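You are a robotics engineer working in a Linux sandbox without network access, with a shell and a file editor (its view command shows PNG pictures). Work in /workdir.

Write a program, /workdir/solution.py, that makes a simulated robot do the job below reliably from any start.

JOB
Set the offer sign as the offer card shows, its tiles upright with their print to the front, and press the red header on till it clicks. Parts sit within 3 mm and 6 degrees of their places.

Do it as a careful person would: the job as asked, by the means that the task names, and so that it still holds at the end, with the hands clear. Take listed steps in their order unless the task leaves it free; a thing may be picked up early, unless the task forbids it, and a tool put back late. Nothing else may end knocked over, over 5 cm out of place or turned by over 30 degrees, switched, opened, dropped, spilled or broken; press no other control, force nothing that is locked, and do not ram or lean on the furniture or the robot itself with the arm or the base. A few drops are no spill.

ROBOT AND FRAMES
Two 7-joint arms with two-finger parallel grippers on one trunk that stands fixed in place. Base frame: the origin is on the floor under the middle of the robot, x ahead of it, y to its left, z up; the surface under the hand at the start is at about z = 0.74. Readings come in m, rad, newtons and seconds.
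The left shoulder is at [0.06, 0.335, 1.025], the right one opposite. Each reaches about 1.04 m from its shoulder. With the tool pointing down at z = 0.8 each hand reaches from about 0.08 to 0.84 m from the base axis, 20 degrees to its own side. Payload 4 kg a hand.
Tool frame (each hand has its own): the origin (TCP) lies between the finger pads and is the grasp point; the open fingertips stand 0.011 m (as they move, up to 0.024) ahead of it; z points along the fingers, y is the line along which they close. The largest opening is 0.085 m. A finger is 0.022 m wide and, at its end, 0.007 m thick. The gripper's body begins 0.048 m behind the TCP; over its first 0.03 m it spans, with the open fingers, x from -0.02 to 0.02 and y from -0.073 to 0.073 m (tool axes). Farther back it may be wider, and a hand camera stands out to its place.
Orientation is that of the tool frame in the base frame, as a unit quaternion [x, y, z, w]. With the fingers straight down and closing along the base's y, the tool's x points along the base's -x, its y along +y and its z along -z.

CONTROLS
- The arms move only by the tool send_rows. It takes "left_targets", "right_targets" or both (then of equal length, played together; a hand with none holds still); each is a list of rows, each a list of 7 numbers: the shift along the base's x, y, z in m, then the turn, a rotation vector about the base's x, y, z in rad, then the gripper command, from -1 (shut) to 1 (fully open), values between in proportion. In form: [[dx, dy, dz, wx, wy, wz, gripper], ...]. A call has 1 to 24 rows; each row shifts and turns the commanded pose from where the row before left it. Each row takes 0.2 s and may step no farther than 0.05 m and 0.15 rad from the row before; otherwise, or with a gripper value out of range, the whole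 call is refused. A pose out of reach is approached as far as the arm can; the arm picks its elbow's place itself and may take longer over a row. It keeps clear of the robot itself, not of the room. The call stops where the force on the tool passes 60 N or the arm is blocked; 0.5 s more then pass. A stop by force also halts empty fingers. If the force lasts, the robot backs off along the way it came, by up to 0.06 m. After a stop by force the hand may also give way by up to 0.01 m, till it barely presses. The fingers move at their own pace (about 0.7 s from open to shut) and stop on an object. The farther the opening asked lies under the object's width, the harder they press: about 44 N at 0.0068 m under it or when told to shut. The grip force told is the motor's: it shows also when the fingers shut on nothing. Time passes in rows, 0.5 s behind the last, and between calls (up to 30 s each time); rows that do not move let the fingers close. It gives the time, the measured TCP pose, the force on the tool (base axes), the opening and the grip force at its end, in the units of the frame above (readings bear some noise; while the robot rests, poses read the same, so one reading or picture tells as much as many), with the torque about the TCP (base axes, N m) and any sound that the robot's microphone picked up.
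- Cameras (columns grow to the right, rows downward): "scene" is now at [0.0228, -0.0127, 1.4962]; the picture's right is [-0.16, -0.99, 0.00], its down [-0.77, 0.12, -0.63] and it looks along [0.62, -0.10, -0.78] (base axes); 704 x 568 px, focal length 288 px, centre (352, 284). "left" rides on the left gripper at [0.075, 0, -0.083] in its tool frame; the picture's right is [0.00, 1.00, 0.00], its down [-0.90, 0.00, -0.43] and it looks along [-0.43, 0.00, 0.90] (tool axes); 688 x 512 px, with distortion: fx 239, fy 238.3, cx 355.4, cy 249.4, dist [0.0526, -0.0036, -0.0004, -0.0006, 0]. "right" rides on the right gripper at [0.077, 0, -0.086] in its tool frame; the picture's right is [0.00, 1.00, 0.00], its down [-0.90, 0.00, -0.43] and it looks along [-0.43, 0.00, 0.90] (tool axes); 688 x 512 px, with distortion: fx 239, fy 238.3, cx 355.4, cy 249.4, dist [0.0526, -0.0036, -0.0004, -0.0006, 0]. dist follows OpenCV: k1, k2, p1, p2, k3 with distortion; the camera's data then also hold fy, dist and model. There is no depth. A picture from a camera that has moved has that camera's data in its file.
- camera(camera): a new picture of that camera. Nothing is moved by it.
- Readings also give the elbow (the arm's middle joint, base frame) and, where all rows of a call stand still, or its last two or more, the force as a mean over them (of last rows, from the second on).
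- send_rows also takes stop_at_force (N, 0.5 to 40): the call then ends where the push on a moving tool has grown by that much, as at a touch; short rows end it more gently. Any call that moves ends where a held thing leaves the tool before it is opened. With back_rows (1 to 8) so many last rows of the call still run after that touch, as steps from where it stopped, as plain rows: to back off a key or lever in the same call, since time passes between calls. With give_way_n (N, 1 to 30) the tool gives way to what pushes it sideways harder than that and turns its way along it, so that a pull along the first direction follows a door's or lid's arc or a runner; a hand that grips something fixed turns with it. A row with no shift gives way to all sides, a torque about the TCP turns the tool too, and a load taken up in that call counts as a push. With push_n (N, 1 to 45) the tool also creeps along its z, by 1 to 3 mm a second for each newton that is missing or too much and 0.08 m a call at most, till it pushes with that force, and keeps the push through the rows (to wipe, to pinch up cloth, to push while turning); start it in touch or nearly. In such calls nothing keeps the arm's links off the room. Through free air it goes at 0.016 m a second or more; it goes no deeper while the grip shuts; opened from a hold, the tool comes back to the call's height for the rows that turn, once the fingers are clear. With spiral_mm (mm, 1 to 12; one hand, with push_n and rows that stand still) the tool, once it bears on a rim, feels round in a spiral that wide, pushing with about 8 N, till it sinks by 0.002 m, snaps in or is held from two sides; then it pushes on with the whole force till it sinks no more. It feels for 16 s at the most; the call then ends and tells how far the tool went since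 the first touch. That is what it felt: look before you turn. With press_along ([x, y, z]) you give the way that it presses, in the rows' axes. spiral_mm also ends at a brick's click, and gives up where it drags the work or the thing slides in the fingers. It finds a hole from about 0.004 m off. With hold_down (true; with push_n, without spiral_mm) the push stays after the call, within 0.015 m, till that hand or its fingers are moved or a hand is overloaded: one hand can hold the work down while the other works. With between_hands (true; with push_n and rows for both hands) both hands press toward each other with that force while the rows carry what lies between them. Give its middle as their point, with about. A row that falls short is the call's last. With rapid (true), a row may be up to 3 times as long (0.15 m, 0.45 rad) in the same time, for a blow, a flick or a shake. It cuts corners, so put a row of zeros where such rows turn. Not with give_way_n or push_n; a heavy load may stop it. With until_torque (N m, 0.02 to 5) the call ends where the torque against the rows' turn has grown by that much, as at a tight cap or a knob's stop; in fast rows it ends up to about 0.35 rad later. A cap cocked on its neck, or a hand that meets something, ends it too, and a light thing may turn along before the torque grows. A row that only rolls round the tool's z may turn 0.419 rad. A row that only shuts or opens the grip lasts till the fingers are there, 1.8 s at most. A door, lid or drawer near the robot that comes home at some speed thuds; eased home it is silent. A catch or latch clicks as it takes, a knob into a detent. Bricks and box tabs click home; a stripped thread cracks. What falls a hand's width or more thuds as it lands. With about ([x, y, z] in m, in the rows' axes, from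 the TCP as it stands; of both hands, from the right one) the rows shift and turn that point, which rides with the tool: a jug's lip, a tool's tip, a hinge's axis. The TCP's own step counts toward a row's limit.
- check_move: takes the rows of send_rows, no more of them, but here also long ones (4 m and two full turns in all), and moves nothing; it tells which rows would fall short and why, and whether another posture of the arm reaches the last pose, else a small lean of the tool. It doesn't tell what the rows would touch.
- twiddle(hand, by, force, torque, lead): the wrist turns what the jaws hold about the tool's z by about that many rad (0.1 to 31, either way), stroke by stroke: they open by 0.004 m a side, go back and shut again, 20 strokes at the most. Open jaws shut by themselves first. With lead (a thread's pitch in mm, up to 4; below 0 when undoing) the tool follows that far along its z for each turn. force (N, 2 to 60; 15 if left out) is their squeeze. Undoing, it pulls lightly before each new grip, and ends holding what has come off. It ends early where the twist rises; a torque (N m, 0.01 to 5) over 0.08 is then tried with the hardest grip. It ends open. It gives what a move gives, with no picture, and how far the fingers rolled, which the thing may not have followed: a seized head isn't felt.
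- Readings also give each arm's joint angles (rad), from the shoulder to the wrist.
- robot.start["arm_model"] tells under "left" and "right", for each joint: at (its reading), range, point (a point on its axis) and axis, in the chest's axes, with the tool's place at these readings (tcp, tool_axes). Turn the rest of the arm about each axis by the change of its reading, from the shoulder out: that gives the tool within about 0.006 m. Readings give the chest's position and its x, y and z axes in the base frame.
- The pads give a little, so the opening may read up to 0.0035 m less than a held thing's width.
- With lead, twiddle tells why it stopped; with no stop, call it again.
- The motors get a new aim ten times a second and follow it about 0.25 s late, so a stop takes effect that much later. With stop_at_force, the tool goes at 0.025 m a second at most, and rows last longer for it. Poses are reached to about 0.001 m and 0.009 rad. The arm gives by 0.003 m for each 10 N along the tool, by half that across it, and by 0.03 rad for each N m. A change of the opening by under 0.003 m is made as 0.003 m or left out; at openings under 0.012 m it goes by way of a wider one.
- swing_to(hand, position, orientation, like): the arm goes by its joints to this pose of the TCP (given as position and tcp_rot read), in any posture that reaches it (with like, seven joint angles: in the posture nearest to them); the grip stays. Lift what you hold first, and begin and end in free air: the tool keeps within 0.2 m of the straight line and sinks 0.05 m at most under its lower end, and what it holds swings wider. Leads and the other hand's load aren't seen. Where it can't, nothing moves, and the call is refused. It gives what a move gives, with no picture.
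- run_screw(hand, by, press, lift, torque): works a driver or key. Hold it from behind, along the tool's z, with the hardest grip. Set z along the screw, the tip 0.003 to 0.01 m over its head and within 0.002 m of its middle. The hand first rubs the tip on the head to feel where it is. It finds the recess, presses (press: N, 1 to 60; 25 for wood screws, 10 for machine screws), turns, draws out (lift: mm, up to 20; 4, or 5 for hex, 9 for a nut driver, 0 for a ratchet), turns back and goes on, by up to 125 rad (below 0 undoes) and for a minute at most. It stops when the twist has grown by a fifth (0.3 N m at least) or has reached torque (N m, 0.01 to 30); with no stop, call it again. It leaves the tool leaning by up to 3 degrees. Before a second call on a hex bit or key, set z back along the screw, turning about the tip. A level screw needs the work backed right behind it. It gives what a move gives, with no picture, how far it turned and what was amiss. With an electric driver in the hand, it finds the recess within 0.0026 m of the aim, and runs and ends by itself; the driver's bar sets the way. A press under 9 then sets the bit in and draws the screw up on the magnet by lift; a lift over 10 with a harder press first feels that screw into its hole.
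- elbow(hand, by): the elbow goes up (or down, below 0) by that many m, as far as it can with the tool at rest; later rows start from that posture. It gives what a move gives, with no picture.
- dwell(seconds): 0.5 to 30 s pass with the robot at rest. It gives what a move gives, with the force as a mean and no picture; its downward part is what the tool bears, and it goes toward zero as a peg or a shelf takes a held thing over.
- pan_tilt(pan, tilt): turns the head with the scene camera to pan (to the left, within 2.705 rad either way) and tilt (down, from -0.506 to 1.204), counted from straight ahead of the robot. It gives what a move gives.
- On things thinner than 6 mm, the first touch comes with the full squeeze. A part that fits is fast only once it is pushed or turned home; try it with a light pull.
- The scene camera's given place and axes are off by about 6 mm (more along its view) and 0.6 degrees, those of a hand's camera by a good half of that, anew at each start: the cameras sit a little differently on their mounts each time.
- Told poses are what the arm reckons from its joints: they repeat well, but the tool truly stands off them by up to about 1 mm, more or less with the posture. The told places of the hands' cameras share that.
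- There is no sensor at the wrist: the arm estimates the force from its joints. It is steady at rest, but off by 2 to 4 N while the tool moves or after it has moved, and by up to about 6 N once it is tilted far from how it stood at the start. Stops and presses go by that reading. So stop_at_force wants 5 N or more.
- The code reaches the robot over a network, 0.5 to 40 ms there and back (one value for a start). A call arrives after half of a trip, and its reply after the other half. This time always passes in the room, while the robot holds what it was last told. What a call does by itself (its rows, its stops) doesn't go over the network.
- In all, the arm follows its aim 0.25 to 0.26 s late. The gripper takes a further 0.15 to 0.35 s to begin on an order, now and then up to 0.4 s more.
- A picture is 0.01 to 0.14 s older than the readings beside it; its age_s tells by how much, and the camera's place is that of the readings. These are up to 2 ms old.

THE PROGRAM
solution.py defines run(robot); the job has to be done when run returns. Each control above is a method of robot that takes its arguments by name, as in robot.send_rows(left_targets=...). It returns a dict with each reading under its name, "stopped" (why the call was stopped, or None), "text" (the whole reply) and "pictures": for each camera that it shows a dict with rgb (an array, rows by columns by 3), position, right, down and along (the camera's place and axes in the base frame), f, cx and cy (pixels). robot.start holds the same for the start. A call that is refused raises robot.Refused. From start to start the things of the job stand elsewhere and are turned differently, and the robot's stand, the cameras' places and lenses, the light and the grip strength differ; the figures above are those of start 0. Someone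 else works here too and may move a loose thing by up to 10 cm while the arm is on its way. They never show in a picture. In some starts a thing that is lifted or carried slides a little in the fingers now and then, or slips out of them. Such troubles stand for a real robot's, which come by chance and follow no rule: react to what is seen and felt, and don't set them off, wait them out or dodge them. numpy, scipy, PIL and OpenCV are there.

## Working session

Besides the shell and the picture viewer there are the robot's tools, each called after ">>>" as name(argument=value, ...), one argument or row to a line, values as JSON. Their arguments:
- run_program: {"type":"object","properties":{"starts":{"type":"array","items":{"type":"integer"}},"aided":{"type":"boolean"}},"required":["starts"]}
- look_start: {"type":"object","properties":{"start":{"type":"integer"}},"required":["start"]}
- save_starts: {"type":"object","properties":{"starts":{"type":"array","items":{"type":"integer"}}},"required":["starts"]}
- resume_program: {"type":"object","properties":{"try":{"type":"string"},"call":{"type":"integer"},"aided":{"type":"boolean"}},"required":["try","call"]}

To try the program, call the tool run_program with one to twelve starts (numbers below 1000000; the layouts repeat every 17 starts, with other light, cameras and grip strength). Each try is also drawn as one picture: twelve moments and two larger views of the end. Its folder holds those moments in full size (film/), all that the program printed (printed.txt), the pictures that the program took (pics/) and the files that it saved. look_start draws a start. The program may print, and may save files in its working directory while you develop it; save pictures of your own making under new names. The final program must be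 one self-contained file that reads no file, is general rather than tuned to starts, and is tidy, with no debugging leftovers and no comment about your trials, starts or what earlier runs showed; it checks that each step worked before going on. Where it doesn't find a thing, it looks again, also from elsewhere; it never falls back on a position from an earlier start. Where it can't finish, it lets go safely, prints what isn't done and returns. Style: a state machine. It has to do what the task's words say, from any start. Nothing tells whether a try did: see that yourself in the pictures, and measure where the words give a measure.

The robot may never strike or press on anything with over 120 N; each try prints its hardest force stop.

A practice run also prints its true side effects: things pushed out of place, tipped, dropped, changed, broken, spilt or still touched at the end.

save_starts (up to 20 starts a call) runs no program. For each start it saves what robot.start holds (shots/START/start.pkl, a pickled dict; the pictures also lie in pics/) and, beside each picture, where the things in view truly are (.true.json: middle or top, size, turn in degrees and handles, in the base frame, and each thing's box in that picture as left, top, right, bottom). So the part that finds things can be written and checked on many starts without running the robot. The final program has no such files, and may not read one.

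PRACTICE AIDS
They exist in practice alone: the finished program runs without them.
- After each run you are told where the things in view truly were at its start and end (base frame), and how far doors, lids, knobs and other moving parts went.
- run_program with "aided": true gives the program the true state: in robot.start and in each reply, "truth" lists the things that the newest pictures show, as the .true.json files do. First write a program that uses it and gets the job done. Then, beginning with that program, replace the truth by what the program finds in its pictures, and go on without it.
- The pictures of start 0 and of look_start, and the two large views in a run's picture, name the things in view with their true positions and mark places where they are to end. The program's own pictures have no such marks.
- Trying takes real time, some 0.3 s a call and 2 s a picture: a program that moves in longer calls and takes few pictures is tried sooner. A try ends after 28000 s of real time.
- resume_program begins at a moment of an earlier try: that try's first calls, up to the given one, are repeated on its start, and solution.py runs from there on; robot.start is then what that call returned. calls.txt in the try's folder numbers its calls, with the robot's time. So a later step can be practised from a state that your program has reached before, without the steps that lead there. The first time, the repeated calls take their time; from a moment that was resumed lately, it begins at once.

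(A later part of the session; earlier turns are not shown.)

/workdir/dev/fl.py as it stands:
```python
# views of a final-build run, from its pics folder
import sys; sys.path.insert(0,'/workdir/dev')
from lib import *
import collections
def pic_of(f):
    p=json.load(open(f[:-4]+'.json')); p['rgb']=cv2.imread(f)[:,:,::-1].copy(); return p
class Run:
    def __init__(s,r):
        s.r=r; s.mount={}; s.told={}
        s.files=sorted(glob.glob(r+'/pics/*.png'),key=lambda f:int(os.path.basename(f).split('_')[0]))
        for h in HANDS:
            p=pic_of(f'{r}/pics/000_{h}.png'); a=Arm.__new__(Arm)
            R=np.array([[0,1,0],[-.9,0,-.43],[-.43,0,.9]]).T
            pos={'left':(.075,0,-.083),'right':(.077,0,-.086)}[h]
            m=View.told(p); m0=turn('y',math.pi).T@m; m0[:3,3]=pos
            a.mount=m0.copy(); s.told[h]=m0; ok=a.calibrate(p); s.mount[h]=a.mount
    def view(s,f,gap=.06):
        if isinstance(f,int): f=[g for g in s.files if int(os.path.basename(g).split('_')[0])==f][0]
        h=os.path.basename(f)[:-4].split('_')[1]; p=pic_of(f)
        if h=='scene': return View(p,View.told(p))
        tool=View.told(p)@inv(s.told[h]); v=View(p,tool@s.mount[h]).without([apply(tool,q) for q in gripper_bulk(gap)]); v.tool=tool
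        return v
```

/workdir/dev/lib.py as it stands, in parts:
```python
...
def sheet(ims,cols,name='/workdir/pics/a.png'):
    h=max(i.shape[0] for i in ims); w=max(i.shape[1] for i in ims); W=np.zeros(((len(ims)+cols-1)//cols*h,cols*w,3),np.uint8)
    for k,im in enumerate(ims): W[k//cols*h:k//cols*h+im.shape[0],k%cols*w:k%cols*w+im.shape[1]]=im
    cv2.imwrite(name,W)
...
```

```bash
cd /workdir && cat dev/hook.py; cat dev/lib.py; ls dev; ls shots | head -50
```

```text
# ======== DEV HOOK
import pickle, sys, os, time, traceback, base64, zlib
np.set_printoptions(precision=4,suppress=True,linewidth=200)
LOG=open('log.txt','w')
def log(*a):
    print(*a,file=LOG); LOG.flush()
def vec(T): return np.r_[T[:3,3],Rotation.from_matrix(T[:3,:3]).as_rotvec()]
class Spy:
    def __init__(s,robot): s._r=robot; s.n=0; s.start=robot.start; s.Refused=robot.Refused; s.t=0; s.notes=[]; s.state=''; s.truth=None; s.elb=0
    def __getattr__(s,name):
        f=getattr(s._r,name)
        def call(**kw):
            s.n+=1
            try: r=f(**kw)
            except s.Refused as e:
                log(f'  #{s.n}',name,'REFUSED',str(e)[:50],np.round(kw.get('like',[]),1),np.round(kw.get('position',[]),2)); s.notes.append(f'#{s.n} refused'); s.n-=1; raise
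            s.t=r.get('time',s.t)
            hs=[h for h in HANDS if h+'_targets' in kw or kw.get('hand')==h]
            if name!='camera':
                log(f'  #{s.n}',name,{k:(len(v) if 'targets' in k else v) for k,v in kw.items() if k not in('position','orientation','like','hand')},'t',s.t,*[(h[0],r[h+'_position'],'F',r[h+'_force'],'gap',r[h+'_finger_gap'],'elb',np.round(r[h+'_elbow'],2).tolist(),np.round(r[h+'_joint angles'][4:],1).tolist()) for h in hs if h+'_position' in r],r.get('stopped') or '',r.get('heard') or '')
                if r.get('stopped') and s.state not in('press_header','drag_tile','drag_header','shift_tile'): s.notes.append(f"#{s.n} {s.state}: {r['stopped'].split(': ')[-1][:12]}")
            if r.get('heard') and s.state!='insert_tile': s.notes.append(f"#{s.n} {s.state}: {str(r['heard'])[:30]}") if 'check' not in s.state else 0
            if 'left_elbow' in r: s.elb=max(s.elb,r['left_elbow'][1])
            if 'truth' in r: s.truth=r['truth']
            return r
        return call
_look=Arm.look
def look(self):
    v=_look(self); r=self.robot
    d={'pic':{k:x for k,x in v.picture.items() if k!='rgb'},'pose':v.pose,'hand':self.hand,'gap':float(self['finger_gap']),'tool':self.tool,'mount':self.mount,'truth':getattr(r,'truth',None),'job':snapshot(JOB)}
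    name=f'v{r.n:03d}_{r.state}_{self.hand[0]}'
    pickle.dump(d,open(name+'.pkl','wb')); cv2.imwrite(name+'.png',v.picture['rgb'][:,:,::-1]); log(f'  #{r.n} look',name)
    return v
Arm.look=look
_fit=fit
def fit(views,shape,material,pose,slack,start=None,reaches=(4,2.5,1.5)):
    p,q=_fit(views,shape,material,pose,slack,start,reaches)
    if JOB.robot.state not in('read_tiles','find_dropped_tile') or shape is STAND: log('    fit',next((k for k,v in globals().items() if v is shape),'?'),material,round(q,2),(vec(inv(pose)@p)*1000).round(1),'at',p[:3,3])
    return p,q
SH=('PLAIN_TILE','MARKED_TILE','HEADER')
def snapshot(job):
    d={k:v for k,v in job.__dict__.items() if k not in('robot','arms','arm','card','calibrate')}
    d['card']=job.card and {k:v.__dict__ for k,v in job.card.items()}
    d['shape']=next((k for k in SH if globals()[k] is job.shape),None); d['dropped_shape']=next((k for k in SH if globals()[k] is job.dropped_shape),None)
    d['arm']=job.arm and job.arm.hand
    d['arms']={h:{k:v for k,v in a.__dict__.items() if k not in('robot','reply')} for h,a in job.arms.items()}
    return d
_step=Job.step
def step(self,state):
    r=self.robot; r.state=state.__name__
    log('STATE',r.state,'after call',r.n,'t',r.t,'open',len(self.open_places))
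    pickle.dump((r.state,snapshot(self)),open(f's{r.n:03d}_{r.state}.pkl','wb'))
    nxt=_step(self,state)
    if nxt==self.recover: r.notes.append(f'#{r.n} REC')
    if r.state=='find_dropped_tile' and self.dropped is not None: log('    dropped',self.dropped[:3,3],-self.dropped[:3,0].round(2),self.dropped_shape is MARKED_TILE,self.dropped_read)
    if r.state in('pick_dropped_tile','drag_tile','turn_tile','shift_tile','drag_header','find_stand','examine_tile'): r.notes.append(r.state[:-5].replace('_dropped',''))
    elif self.visits[state.__name__,len(self.open_places)]>1 and r.state not in('pick_tile','check_tile','carry_tile','find_dropped_tile','check_header'): r.notes.append(f'again {state.__name__}/{len(self.open_places)}')
    return DIVERT(self,nxt) if nxt else None
Job.step=step
DIVERT=lambda job,nxt:nxt
RESUME=None
def run(robot):
    global JOB
    spy=Spy(robot); state=None
    if RESUME:
        spy.n,name,d=pickle.loads(zlib.decompress(base64.b64decode(RESUME)))
        JOB=job=Job.__new__(Job); job.__dict__.update(d); job.robot=spy; job.arms={}
        reply=robot.send_rows(**{h+'_targets':[[0]*6+[2*d['arms'][h]['opening']/FULL_GAP-1]] for h in HANDS}); spy.n+=1
        for h in HANDS:
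            a=Arm.__new__(Arm); a.__dict__.update(d['arms'][h]); a.robot=spy; a.reply=reply; job.arms[h]=a
        job.arm=job.arms.get(d['arm']); job.shape=globals().get({'TILE':'MARKED_TILE'}.get(d.get('shape'),d.get('shape'))); job.dropped_shape=globals().get(d.get('dropped_shape'))
        for k,v in (d['card'] or {}).items():
            p=Print.__new__(Print); p.__dict__.update(v); job.card[k]=p
        state=getattr(job,name); job.visits.clear(); job.__dict__.setdefault('frames',{}); job.__dict__.setdefault('card_place',shift(job.frame[0,3]+.22,job.frame[1,3]+.3,TABLE+.13))
    else: JOB=job=Job(spy)
    if state:
        first=[state]; job.calibrate=state
    try: job.run()
    except SystemExit: pass
    except Exception: print(traceback.format_exc(limit=-4,chain=False)[-500:])
    print('t',spy.t,'calls',spy.n,'elb',spy.elb,'cpu',round(time.process_time()),'; '.join(spy.notes)[:700])
import pickle,glob,json,sys,os,time
import numpy as np
np.set_printoptions(precision=4,suppress=True,linewidth=200)
for _f in sorted(glob.glob('/workdir/src/p*.py')): exec(compile(open(_f).read(),_f,'exec'))
def toolT(r,h): return placed(r[h+'_position'],Rotation.from_quat(r[h+'_tcp_rot']).as_matrix())
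def draw(view,items,scale=2,gamma=.7,crop=None):
    im=(255*(view.image[:,:,::-1]/255)**gamma).astype(np.uint8); im=cv2.resize(im,None,fx=scale,fy=scale,interpolation=cv2.INTER_CUBIC); al=[]
    for sh,po in items:
        _,px,n=traced(view,sh,po)
        for u in px: cv2.circle(im,tuple(np.round((u+.5)*scale-.5).astype(int)),1,(255,0,255),-1); al.append(u)
    if crop:
        c=np.median(al,0)*scale if al else np.array(im.shape[1::-1])/2; c=np.clip(c,[crop[0]//2,crop[1]//2],[im.shape[1]-crop[0]//2,im.shape[0]-crop[1]//2]).astype(int)
        im=im[c[1]-crop[1]//2:c[1]+crop[1]//2,c[0]-crop[0]//2:c[0]+crop[0]//2]
    return im
def sheet(ims,cols,name='/workdir/pics/a.png'):
    h=max(i.shape[0] for i in ims); w=max(i.shape[1] for i in ims); W=np.zeros(((len(ims)+cols-1)//cols*h,cols*w,3),np.uint8)
    for k,im in enumerate(ims): W[k//cols*h:k//cols*h+im.shape[0],k%cols*w:k%cols*w+im.shape[1]]=im
    cv2.imwrite(name,W)
def vec(T): return np.r_[T[:3,3],Rotation.from_matrix(T[:3,:3]).as_rotvec()]
ba.npy
ba.py
base.py
build.py
col.py
d1.py
d10.py
d11.py
d12.py
d13.py
d14.py
d15.py
d16.py
d17.py
d18.py
d19.py
d2.py
d20.py
d21.py
d22.py
d23.py
d24.py
d25.py
d26.py
d27.py
d28.py
d29.py
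d3.py
d30.pkl
d30.py
d31.py
d32.npy
d32.py
d33.py
d34.py
d35.py
d36.py
d37.pkl
d37.py
d38.py
d39.py
d4.py
d40.py
d41.py
d42.py
d43.py
d44.py
d45.py
d46.py
d47.py
d48.py
d49.py
d5.py
d50.py
d51.py
d52.py
d53.py
d6.py
d60.py
d61.py
d62.py
d63.py
d64.py
d65.py
d7.py
d8.py
d9.py
dr.sh
e1.py
e10.py
e11.py
e12.py
e13.py
e14.py
e15.py
e16.py
e17.py
e2.py
e3.py
e60.py
e61.py
e62.py
e9.py
ends.py
fl.py
fr_all.py
geo.py
grip.py
gripE.npy
groups.pkl
groups_old.pkl
hook.py
insp.pkl
kin.py
ld.py
lg.sh
lib.py
sheet.py
solution_038.py
solution_047.py
solution_051.py
src_011
src_017
src_022
src_031
src_032
src_036
src_037
src_043
src_044
src_047
src_051
st.sh
sub.py
t1.py
tri.py
x1.py
x10.py
x11.py
x12.py
x2.py
x3.py
x4.py
x5.py
x6.py
x7.py
x8.py
x9.py
0
1
10
11
12
13
14
15
16
2
3
4
5
6
7
8
9
```

```bash
cd /workdir && sed -n 260,520p src/p4.py
```

```text
        opposed = Rotation.align_vectors([(0, 1, 0)], [grips["right"][:3, 2] - grips["left"][:3, 2]])[0].as_matrix()

        def cost(pose):
            given, taken = pose @ grips[giver.hand], pose @ grip
            return (giver.effort(given, backed_off(giver.hand, given)) + 5 * max(0, given[2, 2])
                    + taker.effort(backed_off(taker.hand, taken), taken, *onward) + 5 * max(0, taken[2, 2]))

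        return min((shift(x, self.frame[1, 3] + y, 1.04) @ turn("y", roll) @ placed((0, 0, 0), opposed)
                    for x, y, roll in grid((0.45, 0.52), (0, -0.06, -0.12), np.radians(range(0, 360, 15)))), key=cost)

    def hand_over(self, grip, *onward):
        """The other hand takes the held thing by a grip."""
        giver, taker, width = self.arm, self.arms[OTHER[self.arm.hand]], grip_width(self.shape, grip)
        pose = self.meeting(taker, grip, onward)
        given = pose @ inv(self.held)
        giver.travel(shift(y=0.1 * SIDES[giver.hand]) @ given, given)
        taker.opening = width + 0.024
        taker.travel(backed_off(taker.hand, pose @ grip), pose @ grip, *onward)
        giver.go(given)
        try:
            taker.go(pose @ grip @ shift(z=-0.08))
            for backs in ((0.08, 0.04), (0.04, 0)):
                self.check_held(taker.look())
                taker.go(*(giver.tool @ self.held @ grip @ shift(z=-back) for back in backs), pace=0.01, stop_at_force=10)
            if not taker.take(width):
                raise Hindered("the other hand didn't get hold")
        except Hindered:
            taker.move(taker.aim @ shift(z=-0.08), backed_off(taker.hand, taker.aim))
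            raise
        self.held, self.arm = inv(taker.tool) @ giver.tool @ self.held, taker
        giver.release()
        giver.go(given @ shift(z=-0.08), backed_off(giver.hand, given))
        self.park(giver)

    def laying(self, arm):
        """The tool's pose at which the held thing lies lowest on a level at the origin; a tile is to fall on its back."""
        points = np.vstack([apply(self.held, self.shape.points), hand_points(arm.width)])

        def rested(tilt):
            tool = leaning(tilt)
            return shift(*-(tool @ self.held)[:2, 3], -apply(tool, points)[:, 2].min()) @ tool

        def cost(tool):
            thing = tool @ self.held
            return thing[2, 3] - 0.03 * (self.shape is not HEADER and thing[2, 0] < -0.35)

        return min(map(rested, range(-52, 53)), key=cost)

    def put_down(self, arm):
        """Sets what an arm holds down where the table is free."""
        if not arm.holds():
            return

        def cost(tool):
            return (20 * self.crowding(self.shape, tool @ self.held) + arm.effort(lifted(tool), tool)
                    + 20 * (self.room(apply(tool, hand_points(arm.width + 0.02))) < 0.01))

        self.spot_header(self.glance())
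        laid, spots = self.laying(arm), grid((-0.18, -0.25, -0.32), (-0.16, -0.08, 0, 0.08, 0.16), QUARTERS)
        tools = [self.frame @ shift(x, y) @ turn("z", yaw) @ laid for x, y, yaw in spots]
        tool = min(tools, key=lambda tool: cost(tool) + self.shake())
        arm.travel(raised(tool, 0.06), tool)
        arm.move(raised(tool, -0.005), pace=0.004, stop_at_force=7)
        if arm.tool[2, 3] > tool[2, 3] + 0.015 and self.attempt(self.recover) < 4:
            raise Hindered("the place isn't free")
        arm.release()
        self.dropped = None if self.shape is HEADER else tool @ self.held
        arm.move(poised(raised(arm.aim, 0.01)))

    # ------------------------------------------------------------ states: finding and reading

    def calibrate(self):
        for hand, arm in self.arms.items():
            self.park(arm)
            if not arm.calibrate(self.robot.start["pictures"][hand]):
                arm.calibrate(arm.look().picture)
        return self.survey

    def survey(self):
        view, ahead = self.scene(), on_table(0.7, 0)
        frames = sweep(view, FRAME, "dark", ahead, (0.22, 0.33, 0.4))
        stands = sweep(view, STAND, "wood", ahead, (0.3, 0.6, 0.78), 2)
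        middle, spread = (frames[0], (0.045, 0.045, 0.13)) if frames else (ahead, (0.22, 0.33, 0.4))
        self.frame = self.search(self.nearest_hand(middle), FRAME, "dark", middle, spread)
        if self.frame is None:
            self.robot.pan_tilt(pan=0, tilt=0.85)
            return self.survey
        for hand, side in SIDES.items():
            self.arms[hand].middle = self.frame[1, 3]
            beside = [stand for stand in stands if side * (stand[1, 3] - self.frame[1, 3]) > 0]
            self.stands[hand] = beside[0] if beside else self.frame @ shift(-0.05, 0.3 * side)
        self.spot_header(view)
        return self.read_offer

    def read_offer(self):
        eyes = [("left", 0.08, 1.07), ("left", 0.13, 1.04), ("left", 0.05, 1.1)]
        for hand, back, height in eyes[self.attempt(self.read_offer) % 3:] + [("right", 0.08, 1.07)]:
            arm, x, y = self.use(hand), self.frame[0, 3], self.frame[1, 3] + 0.3 * SIDES[hand]
            middle = np.array([x + 0.22, y, TABLE + 0.13])
            tool = arm.vantage(np.array([x - back, y, height]), middle + grid([0], (-0.18, 0.18), (-0.13, 0.1)))
            if tool is not None:
                arm.travel(tool)
                self.card, self.card_place = read_card(arm.look(), middle), shift(*middle)
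                if self.card:
                    return self.read_tiles
        return self.read_offer

    def read_tiles(self):
        attempt, prints, self.standing = self.attempt(self.read_tiles), {}, set()
        for hand in HANDS:
            self.locate_stand(hand)
            view = self.view_stand(hand, attempt)
            if view is None:
                return self.read_tiles
            shown, filled = read_stand(view, self.stands[hand])
            prints.update(zip(itertools.product([hand], range(len(shown))), shown))
            self.standing.update(itertools.product([hand], filled.tolist()))
        likeness = np.array([[shown.likeness(self.card[place]) for shown in prints.values()] for place in self.open_places])
        places, tiles = linear_sum_assignment(-likeness)
        if likeness[places, tiles].min() < 0.89 - 0.015 * attempt:
            return self.read_offer
        self.sources = {self.open_places[place]: list(prints)[tile] for place, tile in zip(places, tiles)}
        self.standing.update(self.sources.values())
        return self.pick_tile

    def locate_stand(self, hand):
        stand = self.search(hand, STAND, "wood", self.stands[hand], (0.135, 0.135, 0.65))
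        if stand is None:
            raise Unfinished(f"the {hand} tile stand isn't to be found")
        self.stands[hand] = stand

    def view_stand(self, hand, attempt):
        """A picture of a stand's tiles from the front, or None if the hand can't get to this attempt's place for it."""
        arm, stand = self.use(hand), self.stands[hand]
        eye = (stand @ shift(-0.21, 0, 0.2) @ shift(*0.03 * np.array(NUDGES[attempt])))[:3, 3]
        tool = arm.vantage(eye, apply(stand, grid((-0.1, 0.1), (-0.1, 0.1), (0, 0.05))))
        if tool is None:
            return None
        arm.travel(tool)
        return arm.look()

    # ------------------------------------------------------------ states: the tiles

    def mouth(self, frame, column):
        """The middle of a column's opening at the top of the frame."""
        return levelled(frame @ shift(*place_in_frame(0, column)[:2, 3], FRAME_TOP))

    def stands_upright(self, place):
        """Whether a place's tile is seen in its slot the right way up, its print to the front."""
        side, slot = self.sources[place]
        view, tile = self.view_stand(side, self.attempt(self.carry_tile)), self.stands[side] @ STAND_SLOTS[slot]
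        return (view is not None and read_tile(view, tile).likeness(self.card[place]) > 0.87
                and orient_tile([view], tile)[1][2, 2] > 0.9)

    def pick_tile(self):
        """Takes the next tile from its stand. One that fell back into its slot in another way is laid down first."""
        place = self.open_places[0]
        side, slot = self.sources[place]
        upright = self.attempt(self.carry_tile) < 0 or self.stands_upright(place)
        tile, above = self.stands[side] @ STAND_SLOTS[slot], raised(self.mouth(self.frame, place[1]), 0.04)
        arm = self.use(side)
        grip = tile_grip(min(TILE_TILTS, key=lambda tilt: (tilt > 40) + arm.effort(above @ tile_grip(tilt))
                             + arm.effort(*np.array([raised(tile, 0.2), tile]) @ tile_grip(tilt))))
        arm.opening = TILE_OPENING
        arm.travel(raised(tile @ grip, 0.05), tile @ grip)
        view = arm.look()
        stand = measure(view, STAND, "wood", self.stands[side])
        if stand is None:
            return self.find_stand
        self.stands[side] = on_table(*stand[:2, 3], heading(stand))
        tile = self.stands[side] @ STAND_SLOTS[slot]
        found, share = find_standing_tile(view, tile)
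        self.standing.discard((side, slot))
        if share < 0.8 and not shows_tile(view, tile, self.card[place].colour):
            return self.find_dropped_tile
        if self.take_standing(found, grip):
            return self.carry_tile if upright else self.shift_tile
        return self.find_dropped_tile if self.attempt(self.pick_tile) % 2 else self.find_stand

    def take_standing(self, tile, grip):
        """Draws a tile out of its slot, measuring its pose again before the fingers shut; tells whether the hand has it."""
        arm = self.arm
        if tile is None or not arm.move(raised(levelled(tile) @ grip, 0.035), levelled(tile) @ grip, pace=0.01, stop_at_force=10):
            return False
        tile = find_standing_tile(arm.look(), levelled(tile))[0]
        if tile is None or not arm.take(TILE_SIZE[1]):
            return False
        self.note_held(MARKED_TILE, tile, grip)
        arm.move(raised(arm.aim, 0.025), pace=0.008)
        return True

    def find_stand(self):
        self.locate_stand(self.sources[self.open_places[0]][0])
        return self.pick_tile

    def carry_tile(self):
        """Brings the tile to its column by way of the frame's front."""
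        arm = self.arm
        if not arm.holds():
            return self.pick_tile
        above = raised(self.mouth(self.frame, self.open_places[0][1]), TILE_SIZE[2] / 2 + 0.016) @ inv(self.held)
        before = shift(-0.1) @ above
        if arm.aim[0, 3] > before[0, 3]:
            arm.go(lifted(arm.aim), shift(before[0, 3] - arm.aim[0, 3]) @ lifted(arm.aim))
        arm.carry(before, above)
        arm.go(above, pace=0.025)
        return self.insert_tile

    def line_up(self, nudge, doubted, frames):
        """Holds the tile just over its column as pictures show the two; gives the tool's pose there."""
        arm = self.arm
        for _ in range(3):
            view = arm.look()
            tile = find_held_tile(view, arm.tool @ self.held, doubted)
            if tile is not None:
                self.held = inv(arm.tool) @ tile
            frames.append(self.seen_frame(view))
            mouth = self.mouth(max(frames, key=lambda seen: seen[1])[0], self.open_places[0][1])
            above = mouth @ shift(*0.0013 * np.array(nudge), TILE_SIZE[2] / 2 + 0.007) @ inv(self.held)
            distance, angle = apart(arm.tool, above)
            arm.move(above, pace=0.01)
            if distance < 0.004 and angle < 0.06 or not arm.holds():
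                break
        return above

    def insert_tile(self):
        """Lowers the tile into its column and lets it drop; one that won't go in is put down and taken afresh."""
        arm, frames = self.arm, []
        for count, nudge in enumerate(NUDGES[:1] + NUDGES[:5 + 2 * self.attempt(self.insert_tile)]):
            above = self.line_up(nudge, count > 0, frames)
            if arm.holds():
                arm.move(raised(above, -0.026), pace=0.005, stop_at_force=8)
            if not arm.holds():
                return self.check_tile
            if above[2, 3] - arm.tool[2, 3] > 0.019:
                arm.release(0.012)
                return self.check_tile
            arm.move(raised(above, 0.003), pace=0.01)
        return self.shift_tile

    def check_tile(self):
        place = self.open_places[0]
        view = self.view_front()
        if not shows_tile(view, self.seen_frame(view)[0] @ place_in_frame(*place), self.card[place].colour):
            return self.pick_tile
        self.open_places, self.dropped = self.open_places[1:], None
        return self.pick_tile if self.open_places else self.find_header

    # ------------------------------------------------------------ states: a tile that was dropped

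    def stray_tiles(self, view, middle, reach):
        """How tiles would lie where a picture shows patches of their size and colour outside the slots and the frame."""
        known = [self.uprights()] + [apply(tile, TILE.corners[0] * (2.2, 1.25, 1.25)) for tile in self.standing_tiles()]
        if self.header is not None:
            known.append(apply(self.header, HEADER.corners[0] * (1, 0.4, 1)))
        view = view.without(known)
        return [self.settled(TILE, pose @ turn("y", math.pi / 2))
                for material in (self.card[self.open_places[0]].colour, "tile")
                for pose, length, _ in patches(view, material, TABLE + 0.012, middle, reach) if 0.028 < length < 0.08]

    def stray_spots(self):
```

```bash
cd /workdir && python3 - <<'E'
import sys; sys.path.insert(0,'dev')
from fl import *
R=Run('runs/052_start411')
print([os.path.basename(f) for f in R.files])
fs=R.files[3:15]
ims=[]
for f in fs:
    im=cv2.resize(cv2.imread(f),(459,341)); cv2.putText(im,os.path.basename(f),(5,330),0,.6,(0,255,255),2); ims.append(im)
sheet(ims,3)
E
```

```text
['000_scene.png', '000_left.png', '000_right.png', '007_scene.png', '011_right.png', '018_left.png', '023_left.png', '028_left.png', '036_right.png', '044_left.png', '049_left.png', '057_right.png', '065_left.png', '072_right.png', '080_left.png', '085_left.png', '090_left.png', '097_right.png', '104_left.png', '109_left.png', '116_right.png', '123_left.png', '130_right.png', '137_left.png', '141_left.png', '146_left.png', '152_right.png', '159_left.png', '164_left.png', '170_right.png', '177_left.png', '184_right.png', '190_left.png', '195_left.png', '199_left.png', '206_right.png']
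```

View /workdir/pics/a.png

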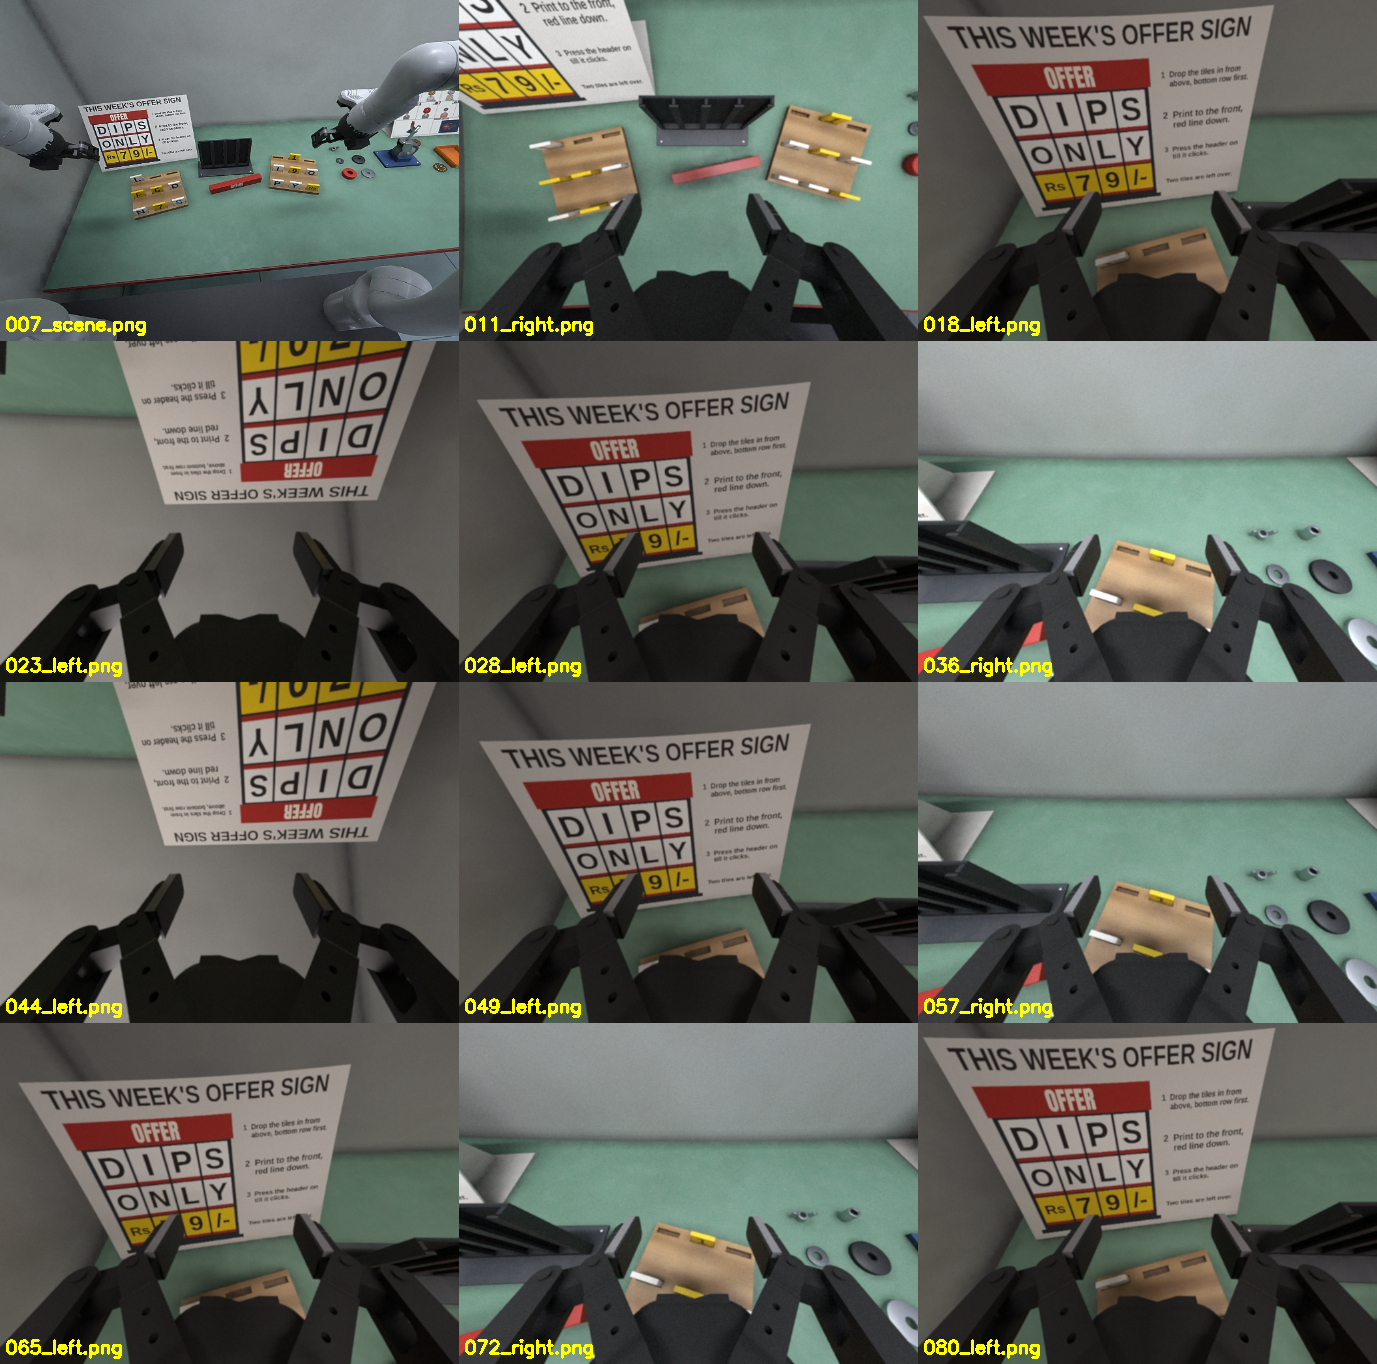

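```bash
cd /workdir && cat src/p3.py
```

```text
# ---------------------------------------------------------------- the arms

FULL_GAP, FINGER_WIDTH = 0.085, 0.022
CLEAR_HEIGHT = TABLE + 0.25
UPRIGHT = turn("x", math.pi)
SHOULDERS = {"left": np.array([0.06, 0.33, 1.025]), "right": np.array([0.06, -0.33, 1.025])}
JOINT_SIGNS = {"left": np.array([-1, 1, 1, 1, 1, 1, 1]), "right": np.array([1, 1, -1, 1, -1, 1, -1])}
JOINT_LIMITS = np.array([3.05, 2.2, 3.05, 2.53, 3.05, 2.04, 3.05])
UPPER_ARM, FOREARM, WRIST_TO_TOOL = 0.4208, 0.3144, 0.3095
UNWORKABLE = 12  # the cost from which a posture or a plan is ruled out

# The edges of one open finger and half the palm that the hand's camera sees against the room, in tool axes.
FINGER_EDGES = np.array([
    [(12.2, -72.1, -49.2), (12.3, -73.2, -40.2)], [(7.5, -67.8, -33.8), (7.1, -63.1, -31.7)],
    [(7.5, -55.3, -22.3), (7.6, -55.2, -10.5)], [(11.0, -50.3, 7.3), (11.0, -43.9, 8.1)],
    [(9.6, -42.53, 11.15), (-3.4, -42.53, 11.6)], [(-10.95, -42.52, 4.4), (-10.8, -42.44, -28.0)],
    [(9.5, -15.4, -50.0), (9.7, -15.4, -48.5)], [(9.95, -15.2, -47.87), (10.05, -9.0, -47.92)],
    [(9.9, -8.0, -47.8), (9.8, -1.9, -49.4)]]) / 1000
GRIPPER_EDGES = np.vstack([FINGER_EDGES, FINGER_EDGES[:, ::-1] * (1, -1, 1)])


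def leaning(tilt):
    """The tool pointing down and by so many degrees ahead, its camera on the far side."""
    return turn("y", -math.radians(tilt)) @ UPRIGHT


def lifted(tool):
    return raised(tool, max(0, CLEAR_HEIGHT - tool[2, 3]))


def withdrawn(tool):
    return shift(min(0, 0.56 - tool[0, 3]), 0, max(0, CLEAR_HEIGHT + 0.06 - tool[2, 3])) @ tool


def poised(tool):
    return raised(tool @ shift(z=-0.035), 0.03)


def backed_off(hand, tool):
    return shift(y=0.08 * SIDES[hand]) @ tool @ shift(z=-0.08)


def fingertips(gap):
    """How far the fingertips stand ahead of the tool's origin at an opening."""
    return 0.024 - 0.013 * (gap / FULL_GAP) ** 3


def gripper_bulk(gap):
    """The corners, in tool axes, of the palm, the fingers and their links at an opening."""
    half, tips = gap / 2, fingertips(gap)
    parts = [grid((-0.03, 0.012), (-0.04, 0.04), (-0.09, -0.047))]
    for side in (-1, 1):
        joints = [(half, tips - 0.047), (half + 0.01, tips - 0.034), (half + 0.034, tips - 0.042),
                  (0.078, -0.085), (0.002, -0.075)]
        parts.append(np.array([(x, side * y, z) for x in (-0.012, 0.017) for y, z in joints]))
        parts.append(grid((-0.012, 0.012), (side * (half - 0.001), side * (half + 0.014)), (tips - 0.046, tips + 0.002)))
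    return parts


@functools.lru_cache
def hand_points(gap):
    """Points, in tool axes, that fill the gripper, its camera and the wrist."""
    parts = gripper_bulk(gap) + [grid((-0.062, 0.1), (-0.025, 0.025), (-0.125, -0.062))]
    parts += [grid((-0.045, 0.045), (-0.045, 0.045), span) for span in ((-0.2, -0.09), (-0.34, -0.22))]
    return np.array([one + share * (other - one) for part in parts for one, other in itertools.combinations(part, 2)
                     for share in np.linspace(0, 1, 6)])


def posture(hand, tools, now, middle, loaded):
    """Joint angles at the first of some tool poses from which the arm passes the others at ease, and their cost.

    The elbow is to stay up, the left arm off the wall at its side, and the hand not far beyond the middle of the work.
    The joints are to stay near where they are now, and a loaded wrist bent to the same side."""
    tools = np.reshape(tools, (-1, 4, 4))
    ways = grid(np.radians(np.arange(-48, 49, 8)), (1, -1))
    tools, (swivel, sign) = np.repeat(tools, len(ways), 0), np.tile(ways, (len(tools), 1)).T
    wrist = tools[:, :3, 3] - WRIST_TO_TOOL * tools[:, :3, 2] - SHOULDERS[hand]
    span = np.linalg.norm(wrist, axis=1)
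    if span.min() < 0.26 or span.max() > 0.725:
        return None, math.inf
    side = unit(np.cross((0, 0, 1), wrist))
    outward = np.cross(unit(wrist), side).T * np.cos(swivel) + side.T * np.sin(swivel)
    along = (UPPER_ARM ** 2 - FOREARM ** 2 + span ** 2) / (2 * span)
    elbow = (along * unit(wrist).T + np.sqrt(UPPER_ARM ** 2 - along ** 2) * outward).T
    axes, angles = Rotation.identity(), []
    for link in (elbow, wrist - elbow):
        x, y, z = axes.inv().apply(unit(link)).T
        angles += [np.arctan2(y, x), np.arccos(np.clip(z, -1, 1))]
        axes = axes * Rotation.from_euler("ZY", np.column_stack(angles[-2:]))
    rest = (axes.inv().as_matrix() @ (tools @ turn("z", math.pi))[:, :3, :3]).transpose(1, 2, 0)
    angles += [np.arctan2(sign * rest[1, 2], sign * rest[0, 2]), sign * np.arccos(np.clip(rest[2, 2], -1, 1)),
               np.arctan2(sign * rest[2, 1], -sign * rest[2, 0])]
    joints = JOINT_SIGNS[hand] * np.column_stack(angles)
    costs = (swivel ** 2 + 4 * np.maximum(0, 0.4 - np.abs(joints[:, 5])) + 0.03 * (joints[:, 4] ** 2 + joints[:, 6] ** 2)
             + 10 * np.maximum(0, np.abs(joints) - JOINT_LIMITS + 0.25).sum(1) + 40 * np.maximum(0, span - 0.68)
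             + (30 * np.maximum(0, elbow[:, 1] - 0.01) if hand == "left" else 5 * np.maximum(0, -elbow[:, 1] - 0.1)))
    for y in (tools[:, 1, 3] - middle, wrist[:, 1] + SHOULDERS[hand][1] - middle):
        costs += 15 * np.maximum(0, -SIDES[hand] * y - 0.14) + 60 * np.maximum(0, y - 0.44)
    joints = joints.reshape(-1, len(ways), 7)
    jumps = np.abs(np.diff(joints, axis=0)).max(2, initial=0)
    costs = costs.reshape(-1, len(ways)).sum(0) + (0.1 * jumps + 10 * (jumps > math.pi)).sum(0)
    costs += 0.15 * np.abs(joints[0] - now).max(1) + 2 * loaded * (joints[0, :, 5] * now[5] < 0)
    return joints[0, costs.argmin()], costs.min()


def tool_at(hand, joints):
    """The tool's pose at joint angles."""
    angles, pose = JOINT_SIGNS[hand] * joints, shift(*SHOULDERS[hand])
    for (roll, bend), length in zip(angles[:6].reshape(3, 2), (UPPER_ARM, FOREARM, WRIST_TO_TOOL)):
        pose = pose @ turn("z", roll) @ turn("y", bend) @ shift(z=length)
    return pose @ turn("z", angles[6] + math.pi)


class Hindered(Exception):
    """An arm didn't get where it was sent, or lost what it held on the way."""


class Arm:
    """One arm with its gripper and camera."""

    def __init__(self, robot, hand):
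        self.robot, self.hand, self.reply = robot, hand, robot.start
        self.aim, self.opening, self.width, self.clicked, self.middle = self.tool, FULL_GAP, None, False, 0.0
        self.mount = inv(self.tool) @ View.told(robot.start["pictures"][hand])

    def __getitem__(self, reading):
        return np.array(self.reply[f"{self.hand}_{reading}"])

    @property
    def tool(self):
        return placed(self["position"], Rotation.from_quat(self["tcp_rot"]).as_matrix())

    def posture(self, *tools):
        return posture(self.hand, tools, self["joint angles"], self.middle, self.holds())

    def effort(self, *tools):
        return self.posture(*tools)[1]

    def note(self, reply):
        self.reply = reply
        self.clicked |= any(sound in str(reply.get("heard", "")) for sound in ("click", "snap"))

    def calibrate(self, picture):
        """Finds how the camera truly sits from the open gripper's outline in a picture; tells whether it did."""
        view = View(picture, View.told(picture))
        view.pose = np.eye(4)
        outline = Outline(apply(inv(self.mount), GRIPPER_EDGES))
        seen = hunt([view], outline, "black", np.eye(4), (0.008, 0.008, 0.014, 0.004, 0.004, 0.01), (8, 5, 3, 2))
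        seen, share = fit([view], outline, "black", np.eye(4), (0.0025, 0.0025, 0.005, 0.004, 0.004, 0.004), seen, (5, 3, 2, 1.5))
        if share > 0.55:
            self.mount = self.mount @ inv(seen)
        return share > 0.55

    def look(self):
        picture = self.robot.camera(camera=self.hand)["pictures"][self.hand]
        return View(picture, self.tool @ self.mount).without(apply(self.tool, part) for part in gripper_bulk(self["finger_gap"]))

    def move(self, *goals, pace=0.04, rest=0, opening=None, **options):
        """Goes straight through poses, by so much a row; tells whether nothing stopped it."""
        self.opening = self.opening if opening is None else opening
        grip, rows = 2 * self.opening / FULL_GAP - 1, []
        for goal in goals:
            way = np.r_[goal[:3, 3] - self.aim[:3, 3], Rotation.from_matrix(goal[:3, :3] @ self.aim[:3, :3].T).as_rotvec()]
            count = max(1, math.ceil(np.linalg.norm(way[:3]) / pace), math.ceil(np.linalg.norm(way[3:]) / 0.11))
            rows += [(way / count).tolist() + [grip]] * count
            self.aim = goal
        rows += [[0.0] * 6 + [grip]] * rest
        for first in range(0, len(rows), 24):
            self.note(self.robot.send_rows(**{f"{self.hand}_targets": rows[first:first + 24]}, **options))
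            if self.reply["stopped"]:
                break
        if self.reply["stopped"] or apart(self.aim, self.tool)[0] > 0.006:
            self.aim = self.tool
            return False
        return True

    def go(self, *goals, **options):
        """A move through free air, which nothing should stop."""
        if not self.move(*goals, **options):
            raise Hindered(self.reply["stopped"] or "a pose is out of reach")

    def push(self, depth):
        """Aims lower by a depth, even if the tool can't follow."""
        row = [0, 0, -depth, 0, 0, 0, 2 * self.opening / FULL_GAP - 1]
        self.note(self.robot.send_rows(**{f"{self.hand}_targets": [row]}))
        self.aim = self.tool if self.reply["stopped"] else raised(self.aim, -depth)

    def grip(self, opening):
        self.move(opening=opening, rest=1)

    def take(self, width):
        """Shuts the fingers on a thing of a width and tells whether they have it; if not, they open again."""
        self.width = width
        self.grip(0)
        if not self.holds():
            self.release()
        return self.holds()

    def holds(self):
        return self.width is not None and abs(self["finger_gap"] - self.width) < 0.004

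    def release(self, room=0.02):
        self.grip(self.width + room)
        self.width = None

    def drawn_in(self, tool):
        """A pose drawn toward the shoulder, on the level, as far as it lies out of reach."""
        x, y, z = (tool @ shift(z=-WRIST_TO_TOOL))[:3, 3] - SHOULDERS[self.hand]
        excess = max(0, 1 - math.sqrt(max(0.01, 0.722 ** 2 - z ** 2)) / math.hypot(x, y))
        return shift(-excess * x, -excess * y) @ tool

    def halfway(self, tool, joints):
        """A pose and joint angles halfway to others, in the straight line's direction from the shoulder and not under it."""
        middle, between = (self.aim + tool) / 2, (self["joint angles"] + joints) / 2
        wanted, found = (complex(*(pose[:3, 3] - SHOULDERS[self.hand])[:2]) for pose in (middle, tool_at(self.hand, between)))
        between[0] += JOINT_SIGNS[self.hand][0] * np.angle(wanted / found)
        pose = tool_at(self.hand, between)
        return raised(pose, max(0, middle[2, 3] - pose[2, 3])), between

    def swing(self, tool, joints, splits=2):
        """Goes by the joints to a pose, in halves where the robot finds no way at one go."""
        try:
            self.note(self.robot.swing_to(hand=self.hand, position=tool[:3, 3].tolist(), like=joints.tolist(),
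                                          orientation=Rotation.from_matrix(tool[:3, :3]).as_quat().tolist()))
        except self.robot.Refused:
            if not splits:
                raise Hindered("the arm finds no way") from None
            self.swing(*self.halfway(tool, joints), splits - 1)
            self.swing(tool, joints, splits - 1)
            return
        self.aim = self.tool if self.reply["stopped"] else tool
        if self.reply["stopped"]:
            raise Hindered(self.reply["stopped"])

    def travel(self, goal, *onward):
        """Goes up, across and down to a pose, in a posture that suits the onward poses.

        As a wide swing of the joints strays from the straight line, it is made high up and near the robot."""
        up, over = self.drawn_in(lifted(self.aim)), self.drawn_in(lifted(goal))
        here, there = up, over
        joints = self.posture(there, goal, *onward)[0]
        if joints is None or np.abs(joints - self["joint angles"]).max() > 1.5:
            here, there = self.drawn_in(withdrawn(up)), self.drawn_in(withdrawn(over))
            joints = self.posture(there, goal, *onward)[0]
        if joints is None:
            raise Hindered("a pose is out of reach")
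        if apart(self.aim, here)[0] > 0.005:
            self.go(up, here)
        self.swing(there, joints)
        self.go(over, goal)

    def carry(self, goal, *onward):
        """Goes up, across and down to a pose, in straight lines unless the tool has to turn far."""
        if apart(self.aim, goal)[1] > 0.75:
            self.travel(goal, *onward)
        else:
            self.go(lifted(self.aim), lifted(goal), goal)

    def vantage(self, eye, points):
        """The handiest tool pose that has the camera at an eye point and points in view, clear of the fingers; or None."""
        ahead, best = points.mean(0) - eye, (UNWORKABLE, None)
        for tilt, spin in itertools.product(range(0, 61, 10), range(0, 360, 45)):
            tool = turn("z", math.atan2(ahead[1], ahead[0])) @ leaning(tilt) @ turn("z", math.radians(spin))
            tool[:3, 3] = eye - (tool @ self.mount)[:3, 3]
            seen = apply(inv(tool @ self.mount), points)
            right, down = (seen[:, :2] / np.maximum(seen[:, 2:], 1e-3)).T
            hidden = max(0, np.abs(right).max() - 1.2, down.max() - 0.08, -down.min() - 0.9)
            if hidden < 0.3:
                cost = 20 * hidden + self.effort(lifted(tool), tool)
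                best = min(best, (cost, tool), key=lambda choice: choice[0])
        return best[1]
```

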